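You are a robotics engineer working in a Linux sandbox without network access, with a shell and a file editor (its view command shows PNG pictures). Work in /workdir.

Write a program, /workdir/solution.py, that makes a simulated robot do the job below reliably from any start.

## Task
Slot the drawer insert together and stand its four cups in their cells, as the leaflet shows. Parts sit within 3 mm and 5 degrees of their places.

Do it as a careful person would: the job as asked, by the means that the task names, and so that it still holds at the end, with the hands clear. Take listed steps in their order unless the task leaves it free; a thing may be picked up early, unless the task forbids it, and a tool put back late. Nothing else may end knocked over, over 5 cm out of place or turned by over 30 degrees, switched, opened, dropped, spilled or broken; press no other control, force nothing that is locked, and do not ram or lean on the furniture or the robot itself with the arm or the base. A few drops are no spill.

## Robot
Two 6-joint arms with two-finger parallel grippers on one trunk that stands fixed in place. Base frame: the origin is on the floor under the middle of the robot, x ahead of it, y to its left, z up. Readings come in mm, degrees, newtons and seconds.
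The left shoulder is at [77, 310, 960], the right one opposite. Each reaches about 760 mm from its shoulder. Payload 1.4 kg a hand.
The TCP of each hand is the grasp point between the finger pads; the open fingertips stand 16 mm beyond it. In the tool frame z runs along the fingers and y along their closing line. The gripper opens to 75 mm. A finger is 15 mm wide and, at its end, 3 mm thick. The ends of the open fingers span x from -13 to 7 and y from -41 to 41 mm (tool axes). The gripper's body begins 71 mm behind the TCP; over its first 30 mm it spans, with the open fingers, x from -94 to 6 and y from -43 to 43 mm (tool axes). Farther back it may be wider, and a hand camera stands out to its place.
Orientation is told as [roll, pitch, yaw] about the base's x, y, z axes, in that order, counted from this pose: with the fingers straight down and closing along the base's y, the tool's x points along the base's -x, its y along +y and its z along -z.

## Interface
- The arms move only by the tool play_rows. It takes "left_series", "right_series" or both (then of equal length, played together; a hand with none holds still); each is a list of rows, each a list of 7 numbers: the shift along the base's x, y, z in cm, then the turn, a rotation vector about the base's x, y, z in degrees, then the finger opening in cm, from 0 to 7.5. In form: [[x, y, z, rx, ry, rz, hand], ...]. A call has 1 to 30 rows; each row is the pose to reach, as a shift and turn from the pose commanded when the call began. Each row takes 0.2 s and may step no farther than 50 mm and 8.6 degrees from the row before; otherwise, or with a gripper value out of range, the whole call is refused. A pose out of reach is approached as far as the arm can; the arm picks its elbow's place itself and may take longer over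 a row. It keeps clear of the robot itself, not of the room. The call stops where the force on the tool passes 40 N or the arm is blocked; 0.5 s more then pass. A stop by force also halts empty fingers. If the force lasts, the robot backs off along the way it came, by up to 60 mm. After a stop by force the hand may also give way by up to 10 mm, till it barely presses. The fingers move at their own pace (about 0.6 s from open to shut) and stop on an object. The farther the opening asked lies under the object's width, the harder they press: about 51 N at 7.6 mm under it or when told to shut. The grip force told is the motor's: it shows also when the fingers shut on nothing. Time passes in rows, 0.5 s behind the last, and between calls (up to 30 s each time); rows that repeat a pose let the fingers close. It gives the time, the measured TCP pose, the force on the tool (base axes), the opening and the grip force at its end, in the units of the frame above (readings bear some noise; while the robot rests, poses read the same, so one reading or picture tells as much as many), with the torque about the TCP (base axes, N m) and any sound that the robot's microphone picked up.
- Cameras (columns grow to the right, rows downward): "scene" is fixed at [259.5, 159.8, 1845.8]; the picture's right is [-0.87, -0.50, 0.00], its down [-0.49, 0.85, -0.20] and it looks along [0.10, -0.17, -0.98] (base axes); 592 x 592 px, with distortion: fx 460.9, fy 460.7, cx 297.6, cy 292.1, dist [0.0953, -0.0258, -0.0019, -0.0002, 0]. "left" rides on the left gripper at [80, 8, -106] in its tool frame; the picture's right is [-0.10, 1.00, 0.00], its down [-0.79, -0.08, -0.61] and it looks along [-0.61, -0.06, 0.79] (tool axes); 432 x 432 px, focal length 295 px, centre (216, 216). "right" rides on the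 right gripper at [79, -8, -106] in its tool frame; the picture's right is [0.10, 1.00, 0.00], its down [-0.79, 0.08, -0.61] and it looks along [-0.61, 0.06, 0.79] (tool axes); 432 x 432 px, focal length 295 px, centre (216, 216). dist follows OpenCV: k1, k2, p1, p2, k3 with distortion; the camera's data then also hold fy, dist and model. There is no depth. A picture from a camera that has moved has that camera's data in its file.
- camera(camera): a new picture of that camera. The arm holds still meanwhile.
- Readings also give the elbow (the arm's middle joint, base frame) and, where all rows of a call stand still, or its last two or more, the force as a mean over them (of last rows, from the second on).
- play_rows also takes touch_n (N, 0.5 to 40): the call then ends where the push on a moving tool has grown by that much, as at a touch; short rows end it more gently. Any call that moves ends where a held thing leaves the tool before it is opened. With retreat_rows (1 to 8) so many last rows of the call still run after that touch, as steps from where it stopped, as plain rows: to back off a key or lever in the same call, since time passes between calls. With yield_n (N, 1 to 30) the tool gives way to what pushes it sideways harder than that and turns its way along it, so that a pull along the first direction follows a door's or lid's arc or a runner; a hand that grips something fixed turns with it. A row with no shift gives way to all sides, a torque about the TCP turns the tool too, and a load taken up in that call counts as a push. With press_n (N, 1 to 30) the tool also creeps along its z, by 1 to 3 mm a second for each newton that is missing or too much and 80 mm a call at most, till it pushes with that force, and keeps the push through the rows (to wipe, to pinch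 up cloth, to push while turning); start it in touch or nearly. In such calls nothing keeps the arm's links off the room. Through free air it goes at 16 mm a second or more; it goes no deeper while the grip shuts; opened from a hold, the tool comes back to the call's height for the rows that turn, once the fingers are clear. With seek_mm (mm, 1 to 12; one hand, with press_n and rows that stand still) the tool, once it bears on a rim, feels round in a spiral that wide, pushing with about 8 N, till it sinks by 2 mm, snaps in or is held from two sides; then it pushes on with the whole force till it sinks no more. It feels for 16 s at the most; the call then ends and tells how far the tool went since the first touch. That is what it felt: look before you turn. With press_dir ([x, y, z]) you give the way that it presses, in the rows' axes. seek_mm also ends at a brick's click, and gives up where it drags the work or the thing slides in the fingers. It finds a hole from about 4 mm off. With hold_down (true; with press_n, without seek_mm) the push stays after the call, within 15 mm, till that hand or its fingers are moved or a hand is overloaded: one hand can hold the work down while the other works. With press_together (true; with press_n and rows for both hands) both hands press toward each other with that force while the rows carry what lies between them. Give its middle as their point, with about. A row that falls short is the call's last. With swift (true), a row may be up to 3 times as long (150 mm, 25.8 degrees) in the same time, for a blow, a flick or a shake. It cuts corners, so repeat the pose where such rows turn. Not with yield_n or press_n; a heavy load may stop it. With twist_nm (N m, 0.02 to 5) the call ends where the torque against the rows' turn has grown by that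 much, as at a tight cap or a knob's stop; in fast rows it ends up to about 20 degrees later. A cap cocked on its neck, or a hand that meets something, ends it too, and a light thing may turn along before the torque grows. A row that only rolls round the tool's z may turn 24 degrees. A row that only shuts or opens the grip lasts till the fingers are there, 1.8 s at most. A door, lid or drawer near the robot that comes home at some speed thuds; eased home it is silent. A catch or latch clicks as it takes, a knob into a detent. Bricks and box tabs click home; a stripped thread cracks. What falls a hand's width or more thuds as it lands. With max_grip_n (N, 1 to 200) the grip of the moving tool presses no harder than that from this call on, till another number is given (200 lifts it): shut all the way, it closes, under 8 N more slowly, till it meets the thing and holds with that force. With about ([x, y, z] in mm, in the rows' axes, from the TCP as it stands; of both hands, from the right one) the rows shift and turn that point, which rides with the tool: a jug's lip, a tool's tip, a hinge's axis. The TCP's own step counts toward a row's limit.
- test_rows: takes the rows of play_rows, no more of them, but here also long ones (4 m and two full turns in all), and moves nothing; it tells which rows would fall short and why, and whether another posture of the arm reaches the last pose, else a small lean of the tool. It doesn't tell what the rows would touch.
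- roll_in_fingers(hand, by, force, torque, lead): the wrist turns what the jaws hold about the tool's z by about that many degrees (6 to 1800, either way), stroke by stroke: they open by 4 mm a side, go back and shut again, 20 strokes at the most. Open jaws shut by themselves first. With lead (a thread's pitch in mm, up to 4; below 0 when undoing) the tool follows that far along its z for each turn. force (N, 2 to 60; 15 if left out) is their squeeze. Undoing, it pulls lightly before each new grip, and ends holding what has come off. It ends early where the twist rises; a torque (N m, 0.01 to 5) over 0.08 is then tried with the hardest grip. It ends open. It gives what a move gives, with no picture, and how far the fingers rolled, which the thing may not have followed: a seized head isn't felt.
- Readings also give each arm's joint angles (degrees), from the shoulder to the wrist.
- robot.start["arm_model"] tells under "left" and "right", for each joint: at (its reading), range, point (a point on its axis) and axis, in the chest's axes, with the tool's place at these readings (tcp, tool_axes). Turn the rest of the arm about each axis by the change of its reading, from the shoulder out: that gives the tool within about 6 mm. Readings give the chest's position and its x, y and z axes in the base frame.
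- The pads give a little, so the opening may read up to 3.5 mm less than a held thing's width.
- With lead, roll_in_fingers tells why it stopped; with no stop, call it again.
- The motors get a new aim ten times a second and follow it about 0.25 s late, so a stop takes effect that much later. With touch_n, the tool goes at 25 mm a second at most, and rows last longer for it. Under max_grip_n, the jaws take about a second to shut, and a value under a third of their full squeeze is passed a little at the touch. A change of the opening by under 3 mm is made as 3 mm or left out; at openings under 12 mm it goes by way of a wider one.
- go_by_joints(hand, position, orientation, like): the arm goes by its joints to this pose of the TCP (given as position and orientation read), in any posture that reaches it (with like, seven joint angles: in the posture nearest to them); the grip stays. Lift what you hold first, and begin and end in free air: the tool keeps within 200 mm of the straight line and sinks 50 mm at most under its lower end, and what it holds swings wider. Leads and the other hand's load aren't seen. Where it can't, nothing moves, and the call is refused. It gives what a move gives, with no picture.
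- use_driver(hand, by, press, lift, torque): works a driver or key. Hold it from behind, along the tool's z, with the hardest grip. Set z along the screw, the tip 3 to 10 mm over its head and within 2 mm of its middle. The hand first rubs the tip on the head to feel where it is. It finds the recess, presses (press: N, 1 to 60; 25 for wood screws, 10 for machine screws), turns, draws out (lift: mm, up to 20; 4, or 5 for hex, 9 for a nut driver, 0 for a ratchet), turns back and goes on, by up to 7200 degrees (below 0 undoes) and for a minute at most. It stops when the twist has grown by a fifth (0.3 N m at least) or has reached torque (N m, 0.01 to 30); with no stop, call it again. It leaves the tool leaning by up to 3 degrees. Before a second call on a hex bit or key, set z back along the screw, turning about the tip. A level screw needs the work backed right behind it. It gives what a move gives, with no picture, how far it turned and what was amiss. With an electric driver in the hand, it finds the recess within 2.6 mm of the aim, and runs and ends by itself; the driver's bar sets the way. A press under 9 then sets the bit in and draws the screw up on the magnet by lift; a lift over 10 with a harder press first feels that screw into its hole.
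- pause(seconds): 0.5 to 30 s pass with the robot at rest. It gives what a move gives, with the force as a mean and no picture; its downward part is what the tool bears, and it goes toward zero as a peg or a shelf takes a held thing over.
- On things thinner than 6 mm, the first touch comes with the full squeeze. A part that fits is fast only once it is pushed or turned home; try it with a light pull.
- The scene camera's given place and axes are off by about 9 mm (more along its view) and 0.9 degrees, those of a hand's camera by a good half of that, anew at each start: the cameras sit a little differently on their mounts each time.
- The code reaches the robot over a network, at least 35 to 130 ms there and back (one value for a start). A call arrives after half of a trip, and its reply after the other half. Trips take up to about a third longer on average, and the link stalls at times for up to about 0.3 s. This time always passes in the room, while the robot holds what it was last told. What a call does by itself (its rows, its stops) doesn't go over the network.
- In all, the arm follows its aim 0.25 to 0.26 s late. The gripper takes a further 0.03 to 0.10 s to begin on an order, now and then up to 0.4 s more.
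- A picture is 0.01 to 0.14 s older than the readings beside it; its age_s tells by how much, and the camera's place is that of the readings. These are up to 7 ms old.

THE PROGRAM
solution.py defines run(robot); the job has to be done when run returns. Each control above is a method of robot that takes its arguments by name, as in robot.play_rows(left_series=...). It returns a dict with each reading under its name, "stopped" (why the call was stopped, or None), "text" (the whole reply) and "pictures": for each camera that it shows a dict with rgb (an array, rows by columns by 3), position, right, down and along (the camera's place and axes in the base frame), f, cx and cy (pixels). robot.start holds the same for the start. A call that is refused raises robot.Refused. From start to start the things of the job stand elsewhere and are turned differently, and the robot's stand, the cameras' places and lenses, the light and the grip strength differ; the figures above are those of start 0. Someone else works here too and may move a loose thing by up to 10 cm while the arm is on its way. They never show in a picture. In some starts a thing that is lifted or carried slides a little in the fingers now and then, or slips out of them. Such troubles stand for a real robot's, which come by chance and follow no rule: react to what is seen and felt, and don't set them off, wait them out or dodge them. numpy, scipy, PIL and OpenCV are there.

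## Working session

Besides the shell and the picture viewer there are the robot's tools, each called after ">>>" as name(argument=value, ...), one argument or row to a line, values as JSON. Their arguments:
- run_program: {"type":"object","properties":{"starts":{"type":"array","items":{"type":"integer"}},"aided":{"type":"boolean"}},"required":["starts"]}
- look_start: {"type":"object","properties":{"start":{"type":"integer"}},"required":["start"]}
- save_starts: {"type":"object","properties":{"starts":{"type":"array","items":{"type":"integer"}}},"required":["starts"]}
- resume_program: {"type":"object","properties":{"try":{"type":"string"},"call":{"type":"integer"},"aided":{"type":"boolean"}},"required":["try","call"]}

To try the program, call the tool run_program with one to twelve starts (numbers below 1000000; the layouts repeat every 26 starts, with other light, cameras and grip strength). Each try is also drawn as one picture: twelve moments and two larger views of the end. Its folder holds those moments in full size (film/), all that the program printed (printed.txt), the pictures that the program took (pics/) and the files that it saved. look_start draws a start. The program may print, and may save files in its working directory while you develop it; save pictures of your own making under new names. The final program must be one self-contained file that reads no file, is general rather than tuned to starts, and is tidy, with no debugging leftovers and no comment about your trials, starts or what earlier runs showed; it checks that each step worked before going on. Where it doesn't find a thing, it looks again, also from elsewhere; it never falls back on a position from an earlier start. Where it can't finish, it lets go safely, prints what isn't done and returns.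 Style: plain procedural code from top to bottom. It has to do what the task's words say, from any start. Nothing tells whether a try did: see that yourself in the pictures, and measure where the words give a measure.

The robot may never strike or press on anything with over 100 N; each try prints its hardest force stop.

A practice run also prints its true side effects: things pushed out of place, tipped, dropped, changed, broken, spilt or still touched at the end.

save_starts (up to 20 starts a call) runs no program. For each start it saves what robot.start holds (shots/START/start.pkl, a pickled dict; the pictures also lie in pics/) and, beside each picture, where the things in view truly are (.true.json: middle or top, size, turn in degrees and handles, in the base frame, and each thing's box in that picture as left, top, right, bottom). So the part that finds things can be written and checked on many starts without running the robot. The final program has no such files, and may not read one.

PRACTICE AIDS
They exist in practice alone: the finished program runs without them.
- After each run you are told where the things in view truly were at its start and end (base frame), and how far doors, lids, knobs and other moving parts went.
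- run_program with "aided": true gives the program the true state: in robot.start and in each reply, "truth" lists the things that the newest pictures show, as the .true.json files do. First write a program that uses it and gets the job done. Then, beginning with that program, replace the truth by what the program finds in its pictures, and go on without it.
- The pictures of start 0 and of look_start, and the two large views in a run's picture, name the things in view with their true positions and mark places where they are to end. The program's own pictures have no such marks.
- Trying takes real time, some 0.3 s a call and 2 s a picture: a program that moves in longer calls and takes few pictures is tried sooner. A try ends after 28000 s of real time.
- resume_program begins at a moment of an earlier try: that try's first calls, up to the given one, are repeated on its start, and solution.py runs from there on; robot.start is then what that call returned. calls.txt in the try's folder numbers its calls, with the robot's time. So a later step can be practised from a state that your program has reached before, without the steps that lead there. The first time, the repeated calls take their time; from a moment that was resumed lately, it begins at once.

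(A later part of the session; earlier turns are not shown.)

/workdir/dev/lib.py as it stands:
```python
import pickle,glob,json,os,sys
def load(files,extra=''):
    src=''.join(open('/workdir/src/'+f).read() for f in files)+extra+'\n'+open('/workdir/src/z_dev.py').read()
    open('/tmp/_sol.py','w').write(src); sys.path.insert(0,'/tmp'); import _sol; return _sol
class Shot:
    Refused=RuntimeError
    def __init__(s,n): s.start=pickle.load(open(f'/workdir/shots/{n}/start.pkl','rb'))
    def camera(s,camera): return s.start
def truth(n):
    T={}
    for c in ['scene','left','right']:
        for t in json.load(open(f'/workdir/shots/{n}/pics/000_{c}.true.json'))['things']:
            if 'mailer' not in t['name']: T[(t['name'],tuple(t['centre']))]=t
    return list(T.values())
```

View /workdir/start0/pics/000_scene.png

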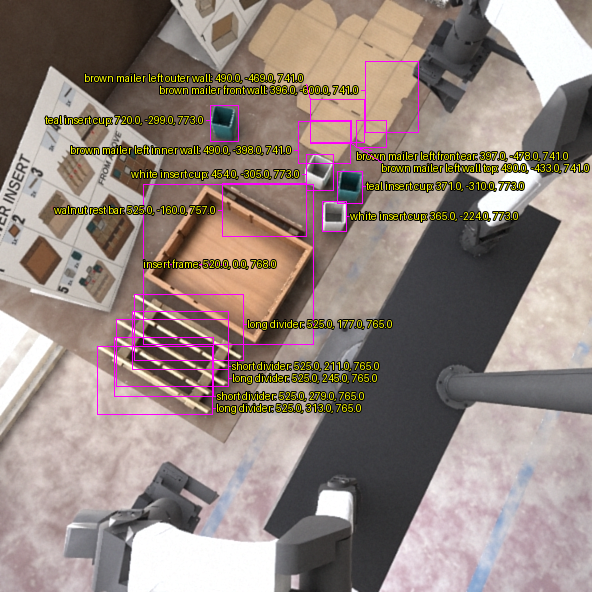

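```bash
cd /workdir && cat dev/x4.py dev/t5.py && ls runs runs/008_start0 && cat runs/008_start0/log.txt | head -120 && cat shots/0/pics/000_scene.true.json | head -c 2500
```

```text
def look(hand, names, count=12, share=0.5):
    return observe(snap(hand), names, count, share)

def run(robot):
    begin(robot)
    for h in HANDS:
        observe(snap(h), [h + " fingers"], 30, .55)
    T = robot.start["truth"]
    T = T if isinstance(T, list) else T["things"]
    DEV["start"]["T"] = T
    F = [t for t in T if "frame" in t["name"]][0]; y0 = [t for t in T if "bar" in t["name"]][0]["centre"][1] + 160
    set_on_table("frame", *F["centre"][:2], F["yaw"] + 90, frame_shape(), .5)
    swing({"left": view_pose("left", np.array([520, 130, 780]), -15, 38, 480), "right": view_pose("right", np.array([520, -200, 780]), 10, 38, 480)})
    look("left", ["frame"]); look("right", ["frame"]); snap("scene")
    swing({"left": viewpoint("left", [525, y0 + 245, 790], -10, 35, 320), "right": viewpoint("right", [525, y0 - 170, 760], 0, 35, 340)})
    look("left", ["frame"]); look("right", ["frame"])
    swing({"right": viewpoint("right", [525, y0 - 160, 760], 40, 35, 250)}); look("right", ["frame"])
    swing({"right": viewpoint("right", [650, y0 - 280, 780], 0, 45, 380)}); look("right", ["frame"]); snap("scene")
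    cups = sorted([t for t in T if "cup" in t["name"]], key=lambda t: t["centre"][0])
    for t in cups[1:]:
        x, y = t["centre"][:2]; az = np.degrees(np.arctan2(y + 300, x - 60)); yaw = az + np.clip(wrap(t["yaw"] - az, 90), -25, 25)
        for lean in (25, 35, 45, 55):
            G = tool_pose((x, y, 880), yaw, lean)
            if reachable("right", G, 510):
                swing({"right": G}); look("right", ["frame"]); break
import lib, numpy as np, cv2, mt,time
S=lib.load(['a_geom.py','b_shapes.py','c_state.py','d_vision.py','e_motion.py','f_find.py'],'def run(r): pass\n')
np.set_printoptions(precision=2,suppress=True,linewidth=200)
for n in range(40):
    r=lib.Shot(n); S.begin(r); T=lib.truth(n); t=time.time()
    for h in S.HANDS: S.observe(S.snap(h),[h+' fingers'],30,.55)
    v=S.snap('scene'); ok=S.spot_frame(v); F=S.where('frame'); tr=[t for t in T if 'frame' in t['name']][0]
    s=f"{n} {[l[-32:-8] for l in S.DEV['log'][-3:] if 'BAD' in l or 'frame' in l]} {F[:2,3]-tr['centre'][:2]} {S.wrap(S.heading(F)-tr['yaw']-90,180):.1f}"
    half={'long':142,'shor':122}
    P=[(1,[(-half[k[:4]],half[k[:4]],y-3,y+3) for k,y in S.RACK.items()]),(-1,S.square(150,85))]
    sc,x,y,yaw=S.scan(v,790,(420,640,F[1,3]+190,F[1,3]+380),[.3,.7,0],P,np.arange(-10,11,2))[0]
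    ry=np.mean([t['centre'][1] for t in T if 'divider' in t['name']]); s+=f' rack {sc:.2f} {x-525:.0f} {y-ry:.0f} {yaw}'
    for col,ch,P in(('white',[-.5,0,1.2],[(-.4,S.square(21,21)),(1,S.square(27,27)),(-.6,S.square(34,34))]),('teal',[-1,.6,.4],[(1,S.square(26,26)),(-1,S.square(40,40))])):
        C=np.array([t['centre'][:2] for t in T if col in t['name']])
        s+=' '+col+' '+' '.join(f"{sc:.2f}/{np.linalg.norm(C-[x,y],axis=1).min():.0f}" for sc,x,y,yaw in S.scan(v,806,(330,850,F[1,3]-480,F[1,3]-160),ch,P,np.arange(0,90,10),3))
    print(s)
runs:
002_start1
004_start0
005_start26
006_start0
007_start0
008_start0
009_start37
009_start46
009_start54
009_start60
009_start77
009_start90

runs/008_start0:
calls.pkl
calls.txt
film
film.png
log.txt
pics
printed.txt
solution.py
[1 0s]   fit left ['left fingers'] OK n 69 share 0.82 |u| 3.0
[2 0s]   fit right ['right fingers'] OK n 62 share 0.73 |u| 2.1
[3 0s]   fit scene ['frame'] OK n 165 share 0.87 |u| 1.0
[3 0s]   fit scene ['long 1', 'short 1', 'long 2', 'short 2', 'long 3'] OK n 323 share 0.83 |u| 0.8
[5 6s]   fit left ['long 1', 'short 1', 'long 2', 'short 2', 'long 3'] OK n 314 share 0.83 |u| 3.5
[6 6s]   fit right ['frame'] OK n 149 share 0.84 |u| 1.9
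[8 10s]   fit right ['frame'] OK n 42 share 0.87 |u| 2.1
[10 12s]   fit right ['frame'] OK n 46 share 0.76 |u| 1.1
[20 33s]   fit right ['frame'] OK n 43 share 0.66 |u| 1.1
[20 33s] ===== short 1
[20 33s] observer [381.29 -35.64 965.62] [ 40.88  16.47  90.51  47.75 -10.02  17.11] 404.77 worker [-26.91  56.47  65.09  42.6  -25.22  61.67] 465.34
[23 40s]   fit left ['long 1', 'short 1', 'long 2', 'short 2', 'long 3'] OK n 256 share 0.81 |u| 2.3
[25 42s]   fit left ['long 1', 'short 1', 'long 2', 'short 2', 'long 3'] OK n 237 share 0.79 |u| 2.1
[32 54s] gap 5.20
[32 54s] grip error [-0.78  0.57 -0.28 -0.13 -0.29 -0.  ]
[34 57s]   fit left ['short 1'] OK n 15 share 0.72 |u| 1.7
[34 57s] in hand [-0.78  0.39 -1.14  0.61  0.23  0.11]
[36 62s]   fit left ['frame', 'short 1'] OK n 95 share 0.83 |u| 2.6
[37 62s]   fit right ['frame', 'short 1'] OK n 128 share 0.80 |u| 1.6
[37 62s]     short 1 vs seat [-9.29 -0.99 93.88 -0.74  1.99  0.16] sd [0.33 0.29 0.49 0.2  0.23 0.15] F [-11.7   5.7  -2.7]
[41 68s]     short 1 vs seat [-1.94 -1.51 62.43 -0.31  3.18 -0.04] sd [2.25 1.81 1.44 0.36 0.36 0.4 ] F [-10.2   5.3  -2.3]
[42 68s]   fit right ['frame', 'short 1'] OK n 110 share 0.80 |u| 1.2
[43 68s]   fit left ['frame', 'short 1'] OK n 88 share 0.83 |u| 1.3
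[43 68s]     short 1 vs seat [-3.68 -1.46 61.64 -0.38  3.54  0.14] sd [0.26 0.23 0.43 0.15 0.18 0.13] F [-10.2   5.3  -2.3]
[47 74s]     short 1 vs seat [-2.05 -2.79 58.31 -0.53  3.19 -0.16] sd [0.84 1.04 1.18 0.28 0.27 0.21] F [ 0.  -0.4  1.4]
[48 74s]   fit right ['frame', 'short 1'] OK n 106 share 0.79 |u| 0.7
[49 74s]   fit left ['frame', 'short 1'] OK n 88 share 0.85 |u| 1.3
[49 74s]     short 1 vs seat [-2.18 -3.47 58.01 -0.62  3.32 -0.21] sd [0.22 0.2  0.34 0.13 0.15 0.11] F [ 0.  -0.4  1.4]
[50 76s]   to -1.30 49.39 3
[50 76s]     short 1 vs seat [-1.4  -0.15 50.99 -0.14  3.03 -0.02] sd [1.38 1.24 1.07 0.24 0.2  0.23] F [-2.3  1.5  1.9]
[51 76s]   fit right ['frame', 'short 1'] OK n 111 share 0.76 |u| 0.9
[51 76s]     short 1 vs seat [-0.79 -0.1  50.92 -0.09  3.02 -0.12] sd [0.28 0.5  0.41 0.2  0.19 0.18] F [-2.3  1.5  1.9]
[52 78s]   to 3 49.39 3
[52 78s]     short 1 vs seat [ 0.93 -1.24 48.63 -0.17  3.11 -0.18] sd [1.42 1.18 0.87 0.24 0.22 0.27] F [-9.6  5.2 -0.8]
[53 78s]   fit right ['frame', 'short 1'] OK n 111 share 0.73 |u| 1.3
[53 78s]     short 1 vs seat [-0.64 -0.13 48.45 -0.11  2.99 -0.  ] sd [0.26 0.49 0.39 0.22 0.2  0.21] F [-9.6  5.2 -0.8]
[54 80s]   to 2 40 0
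[54 80s]     short 1 vs seat [ 1.02  0.62 38.49  0.38  0.94 -0.2 ] sd [2.   1.61 1.17 0.32 0.32 0.36] F [10.1 -5.2 -1.5]
[55 80s]   fit right ['frame', 'short 1'] OK n 127 share 0.81 |u| 1.4
[55 80s]     short 1 vs seat [ 0.64  0.27 37.19  0.45  1.02 -0.17] sd [0.31 0.56 0.5  0.26 0.23 0.24] F [10.1 -5.2 -1.5]
[56 82s]   to 0 28 0
[56 82s]     short 1 vs seat [ 0.62  0.3  30.24  0.36  0.24 -0.28] sd [1.62 1.41 1.05 0.32 0.31 0.33] F [-0.4 -0.2  1.7]
[57 82s]   fit right ['frame', 'short 1'] OK n 124 share 0.81 |u| 1.2
[57 82s]     short 1 vs seat [ 0.79  1.45 31.19  0.63  0.16 -0.23] sd [0.29 0.53 0.48 0.25 0.25 0.25] F [-0.4 -0.2  1.7]
[58 84s]   to 0 15 0
[58 84s]     short 1 vs seat [ 0.11  0.22 16.84  0.08 -0.06  0.  ] sd [1.32 1.29 1.11 0.31 0.31 0.31] F [-2.1  0.   2.7]
[59 84s]   fit right ['frame', 'short 1'] OK n 125 share 0.82 |u| 1.1
[59 84s]     short 1 vs seat [ 0.47  1.02 17.67  0.3   0.04 -0.  ] sd [0.33 0.55 0.53 0.26 0.28 0.26] F [-2.1  0.   2.7]
[60 87s]   to 0 -3 0
[60 87s]     short 1 vs seat [ 0.97  0.42 -0.69  0.15 -0.01 -0.06] sd [0.75 1.11 1.12 0.31 0.32 0.28] F [ 0.  -0.6  2. ]
[61 87s]   fit right ['frame', 'short 1'] OK n 108 share 0.73 |u| 1.2
[61 87s]     short 1 vs seat [ 1.35  1.01 -0.42  0.29 -0.09 -0.09] sd [0.4  0.63 0.63 0.28 0.32 0.29] F [ 0.  -0.6  2. ]
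[65 94s]   fit right ['frame', 'short 1'] OK n 133 share 0.75 |u| 0.8
[65 94s]     short 1 vs seat [ 1.27  0.66 -1.12  0.2  -0.08  0.02] sd [0.29 0.43 0.52 0.44 0.22 0.18] F [ 0.4  0.2 -1.8]
[65 94s] ===== short 2
[65 94s] observer [316.15 -35.96 965.62] [ 47.67   7.37 101.34  47.81 -13.09  23.79] 372.75 worker [-30.73  43.36  90.09  28.24 -24.72  57.19] 405.96
[68 102s]   fit left ['long 1', 'long 2', 'short 2', 'long 3'] OK n 205 share 0.79 |u| 1.6
[70 104s]   fit left ['long 1', 'long 2', 'short 2', 'long 3'] OK n 204 share 0.78 |u| 2.0
[74 112s] gap 5.20
[74 112s] grip error [ 0.27  0.53 -0.39 -0.01  0.04 -0.04]
[76 115s]   fit left ['short 2'] OK n 15 share 0.73 |u| 1.6
[76 115s] in hand [ 0.94  0.26 -0.82  0.61 -0.18  0.06]
[78 120s]   fit left ['frame', 'short 2', 'short 1'] OK n 143 share 0.82 |u| 1.6
[79 120s]   fit right ['frame', 'short 2', 'short 1'] OK n 121 share 0.75 |u| 4.0
[79 120s]     short 2 vs seat [-8.82  0.85 89.74 -0.39  2.62  0.38] sd [0.29 0.34 0.38 0.18 0.19 0.16] F [-6.8  4.6 -1. ]
[80 123s]     short 2 vs seat [-0.81  0.37 62.91 -0.07  2.89  0.12] sd [1.81 1.66 1.22 0.33 0.31 0.36] F [0.2 1.  1.5]
[81 123s]   fit right ['frame', 'short 2', 'short 1'] OK n 141 share 0.83 |u| 0.8
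[82 123s]   fit left ['frame', 'short 2', 'short 1'] OK n 130 share 0.81 |u| 1.9
[82 123s]     short 2 vs seat [-1.29  0.46 62.95 -0.1   3.08  0.22] sd [0.23 0.25 0.29 0.16 0.15 0.14] F [0.2 1.  1.5]
[86 128s]     short 2 vs seat [-0.84  0.11 62.84 -0.04  2.97  0.02] sd [0.82 1.03 1.04 0.27 0.22 0.24] F [-7.4  3.9  0. ]
[87 128s]   fit right ['frame', 'short 2', 'short 1'] OK n 137 share 0.80 |u| 1.9
[88 128s]   fit left ['frame', 'short 2', 'short 1'] OK n 131 share 0.82 |u| 1.0
[88 128s]     short 2 vs seat [-1.15 -0.06 62.73 -0.09  3.1   0.03] sd [0.2  0.22 0.26 0.14 0.13 0.12] F [-7.4  3.9  0. ]
[89 131s]   to -1.30 49.39 3
[89 131s]     short 2 vs seat [-0.89 -0.34 49.9  -0.02  3.04  0.06] sd [0.71 0.97 1.02 0.25 0.2  0.18] F [0.1 1.  1.9]
[90 131s]   fit right ['frame', 'short 2', 'short 1'] OK n 138 share 0.75 |u| 0.8
[90 131s]     short 2 vs seat [-0.79 -0.2  49.83  0.03  3.25  0.02] sd [0.3  0.47 0.41 0.21 0.2  0.19] F [0.1 1.  1.9]
[91 132s]   to 3 49.39 3
[91 132s]     short 2 vs seat [ 1.04 -0.02 49.3   0.06  3.21 -0.15] sd [0.95 0.99 0.89 0.24 0.21 0.23] F [-6.3  5.7 -0.6]
[92 132s]   fit right ['frame', 'short 2', 'short 1'] OK n 143 share 0.75 |u| 0.7
[92 132s]     short 2 vs seat [ 0.95 -0.19 49.09  0.08  3.35 -0.17] sd [0.31 0.48 0.41 0.23 0.21 0.2 ] F [-6.3  5.7 -0.6]
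[93 135s]   to 2 40 0
[93 135s]     short 2 vs seat [ 0.83  0.58 38.46  0.36  0.7  -0.08] sd [1.79 1.63 1.07 0.33 0.32 0.37] F [ 7.5 -5.  -2. ]
[94 135s]   fit right ['frame', 'short 2', 'short 1'] OK n 173 share 0.80 |u| 1.1
[94 135s]     short 2 vs seat [ 1.26 -0.38 37.62  0.44  0.76 -0.11] sd [0.36 0.59 0.53 0.27 0.23 0.24] F [ 7.5 -5.  -2. ]
[95 137s]   to 0 28 0
[95 137s]     short 2 vs seat [ 0.08 -0.82 29.   -0.06  0.22 -0.13] sd [1.48 1.45 1.06 0.32 0.3  0.33] F [-0.6 -0.6  2.4]
[96 137s]   fit right ['frame', 'short 2', 'short 1'] OK n 174 share 0.81 |u| 1.3
[96 137s]     short 2 vs seat [-0.33  0.85 29.69  0.25  0.12 -0.04] sd [0.3  0.52 0.48 0.25 0.24 0.24] F [-0.6 -0.6  2.4]
[97 139s]   to 0 15 0
[97 139s]     short 2 vs seat [-0.41  0.04 15.1   0.09  0.05  0.01] sd [0.74 1.07 1.04 0.31 0.28 0.27] F [-0.2 -0.8  2.3]
[98 139s]   fit right ['frame', 'short 2', 'short 1'] OK n 173 share 0.80 |u| 1.0
[98 139s]     short 2 vs seat [-0.13  0.93 15.66  0.29  0.07 -0.02] sd [0.35 0.54 0.54 0.25 0.27 0.26] F [-0.2 -0.8  2.3]
[99 141s]   to 0 -3 0
[99 141s]     short 2 vs seat [ 0.54  0.35 -1.21  0.26 -0.17 -0.09] sd [0.82 1.12 1.07 0.31 0.32 0.29] F [0.2 0.1 3. ]
[100 141s]   fit right ['frame', 'short 2', 'short 1'] OK n 150 share 0.76 |u| 0.5
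[100 141s]     short 2 vs seat [ 0.6   0.67 -0.81  0.31 -0.27 -0.09] sd [0.48 0.71 0.67 0.31 0.33 0.3 ] F [0.2 0.1 3. ]
[104 149s]   fit right ['frame', 'short 1', 'short 2'] OK n 200 share 0.76 |u| 2.7
[104 149s]     short 2 vs seat [ 0.52  0.26 -1.25 -0.43 -0.28 -0.12] sd [0.32 0.43 0.49 0.44 0.22 0.18] F [-0.5 -1.4 -3.2]
[104 149s] ===== long 1
[104 149s] observer [ 383.69 -214.17  938.97] [  3.34   6.31 110.24  51.48  36.6  -67.93] 343.93 worker [-51.37  46.73  84.11  27.17  21.11 -46.69] 422.03
[107 159s]   fit left ['long 1', 'long 2', 'long 3'] OK n 137 share 0.81 |u| 1.4
[109 161s]   fit left ['long 1', 'long 2', 'long 3'] OK n 127 share 0.79 |u| 2.1
[113 169s] gap 5.20
[113 169s] grip error [ 0.36  0.38  0.16 -0.04 -0.02  0.04]
[115 172s]   fit left ['long 1'] BAD n 11 share 0.75 |u| 1.5
[115 172s] in hand [ 0.23  0.    0.3  -0.    0.02  0.  ]
[117 176s]   fit left ['frame', 'long 1', 'short 1', 'short 2'] OK n 155 share 0.77 |u| 2.4
[118 176s]   fit right ['frame', 'long 1', 'short 1', 'short 2'] OK n 211 share 0.73 |u| 1.5
[118 176s]     long 1 vs seat [-0.15  1.57 92.53  0.93 -0.09  0.08] sd [0.28 0.23 0.22 0.22 0.13 0.13] F [-5.2  8.5 -3. ]
[122 182s]     long 1 vs seat [ 1.97 -1.28 64.92 -0.39 -3.13 -0.09] sd [1.79 1.87 1.32 0.39 0.33 0.37] F [ 1.1 -0.8 -2.7]
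[123 182s]   fit right ['frame', 'long 1', 'short 1', 'short 2'] OK n 199 share 0.76 |u| 1.8
[124 182s]   fit left ['frame', 'long 1', 'short 1', 'short 2'] OK n 150 share 0.81 |u| 1.4
[124 182s]     long 1 vs seat [ 1.06 -0.86 62.81 -0.23 -2.98 -0.07] sd [0.23 0.18 0.17 0.18 0.1  0.11] F [ 1.1 -0.8 -2.7]
[128 188s]     long 1 vs seat [ 1.48  0.03 63.87 -0.04 -2.99  0.01] sd [1.28 1.36 0.96 0.28 0.22 0.25] F [-5.   7.1 -1.5]
[129 188s]   fit right ['frame', 'long 1', 'short 1', 'short 2'] OK n 197 share 0.76 |u| 1.6
[130 188s]   fit left ['frame', 'long 1', 'short 1', 'short 2'] OK n 151 share 0.80 |u| 1.6
[130 188s]     long 1 vs seat [ 1.91 -0.45 65.48 -0.03 -3.2  -0.07] sd [0.21 0.16 0.15 0.16 0.08 0.1 ] F [-5.   7.1 -1.5]
[131 190s]   to 1.30 50.44 -3
[131 190s]     long 1 vs seat [ 0.52 -0.28 50.08 -0.12 -3.09 -0.11] sd [1.02 1.11 1.08 0.26 0.2  0.2 ] F [-0.6 -0.1  2.4]
{"time_s": 0.0, "things": [{"name": "insert frame", "centre": [520.0, 0.0, 768.0], "size": [260.0, 300.0, 56.0], "yaw": -91.0, "tilt": 0, "foot_top_z": [740.0, 796.0], "box": [143, 184, 313, 344]}, {"name": "short divider", "centre": [525.0, 279.0, 765.0], "size": [244.0, 6.0, 50.0], "yaw": 0.0, "tilt": 0, "foot_top_z": [740.0, 790.0], "box": [114, 337, 213, 396]}, {"name": "short divider", "centre": [525.0, 211.0, 765.0], "size": [244.0, 6.0, 50.0], "yaw": 0.0, "tilt": 0, "foot_top_z": [740.0, 790.0], "box": [132, 311, 228, 369]}, {"name": "long divider", "centre": [525.0, 313.0, 765.0], "size": [284.0, 6.0, 50.0], "yaw": 0.0, "tilt": 0, "foot_top_z": [740.0, 790.0], "box": [97, 346, 212, 414]}, {"name": "long divider", "centre": [525.0, 245.0, 765.0], "size": [284.0, 6.0, 50.0], "yaw": 0.0, "tilt": 0, "foot_top_z": [740.0, 790.0], "box": [116, 319, 228, 386]}, {"name": "long divider", "centre": [525.0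, 177.0, 765.0], "size": [284.0, 6.0, 50.0], "yaw": 0.0, "tilt": 0, "foot_top_z": [740.0, 790.0], "box": [134, 294, 243, 360]}, {"name": "walnut rest bar", "centre": [525.0, -160.0, 757.0], "size": [234.0, 6.0, 34.0], "yaw": 0.0, "tilt": 0, "foot_top_z": [740.0, 774.0], "box": [222, 183, 306, 236]}, {"name": "teal insert cup", "centre": [720.0, -299.0, 773.0], "size": [52.0, 52.0, 66.0], "yaw": -161.0, "tilt": 0, "foot_top_z": [740.0, 806.0], "box": [210, 105, 238, 141]}, {"name": "white insert cup", "centre": [365.0, -224.0, 773.0], "size": [52.0, 52.0, 66.0], "yaw": 28.0, "tilt": 0, "foot_top_z": [740.0, 806.0], "box": [322, 201, 346, 231]}, {"name": "white insert cup", "centre": [454.0, -305.0, 773.0], "size": [52.0, 52.0, 66.0], "yaw": -87.0, "tilt": 0, "foot_top_z": [740.0, 806.0], "box": [306, 154, 333, 190]}, {"name": "teal insert cup", "centre": [371.0, -310.0, 773.0], "size": [52.0, 52.0, 66.0], "yaw": -159.0, "tilt": 0, "foot_top_z": [740.0, 806.0], "box": [337, 171, 362, 203]}, {"name": "brown mailer left front ear", "centre": [397.0, -478.0, 741.0], "handles": [[401.0, -456.0, 741.0]], "moves": "turns", "axis": [1.0, 0.0, 0.0], "pivot": [395.0, -505.0, 741.0], "now": -0.0, "shut_open": [90.0, 0.0], "box": [356, 120, 386, 147]}, {"name": "brown mailer front wall", "centre": [396.0, -600.0, 741.0], "moves": "turns", "axis": [0.0, 1.0, 0.0], "pivot": [428.0, -600.0, 741.0], "now": 0.0, "shut_open": [90.0, 0.0], "box": [365, 61, 418, 132]}, {"name": "brown mailer left outer wall", "centre": [490.0, -469.0, 741.0], "moves": "turns", "axis": [1.0, 0.0,
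```

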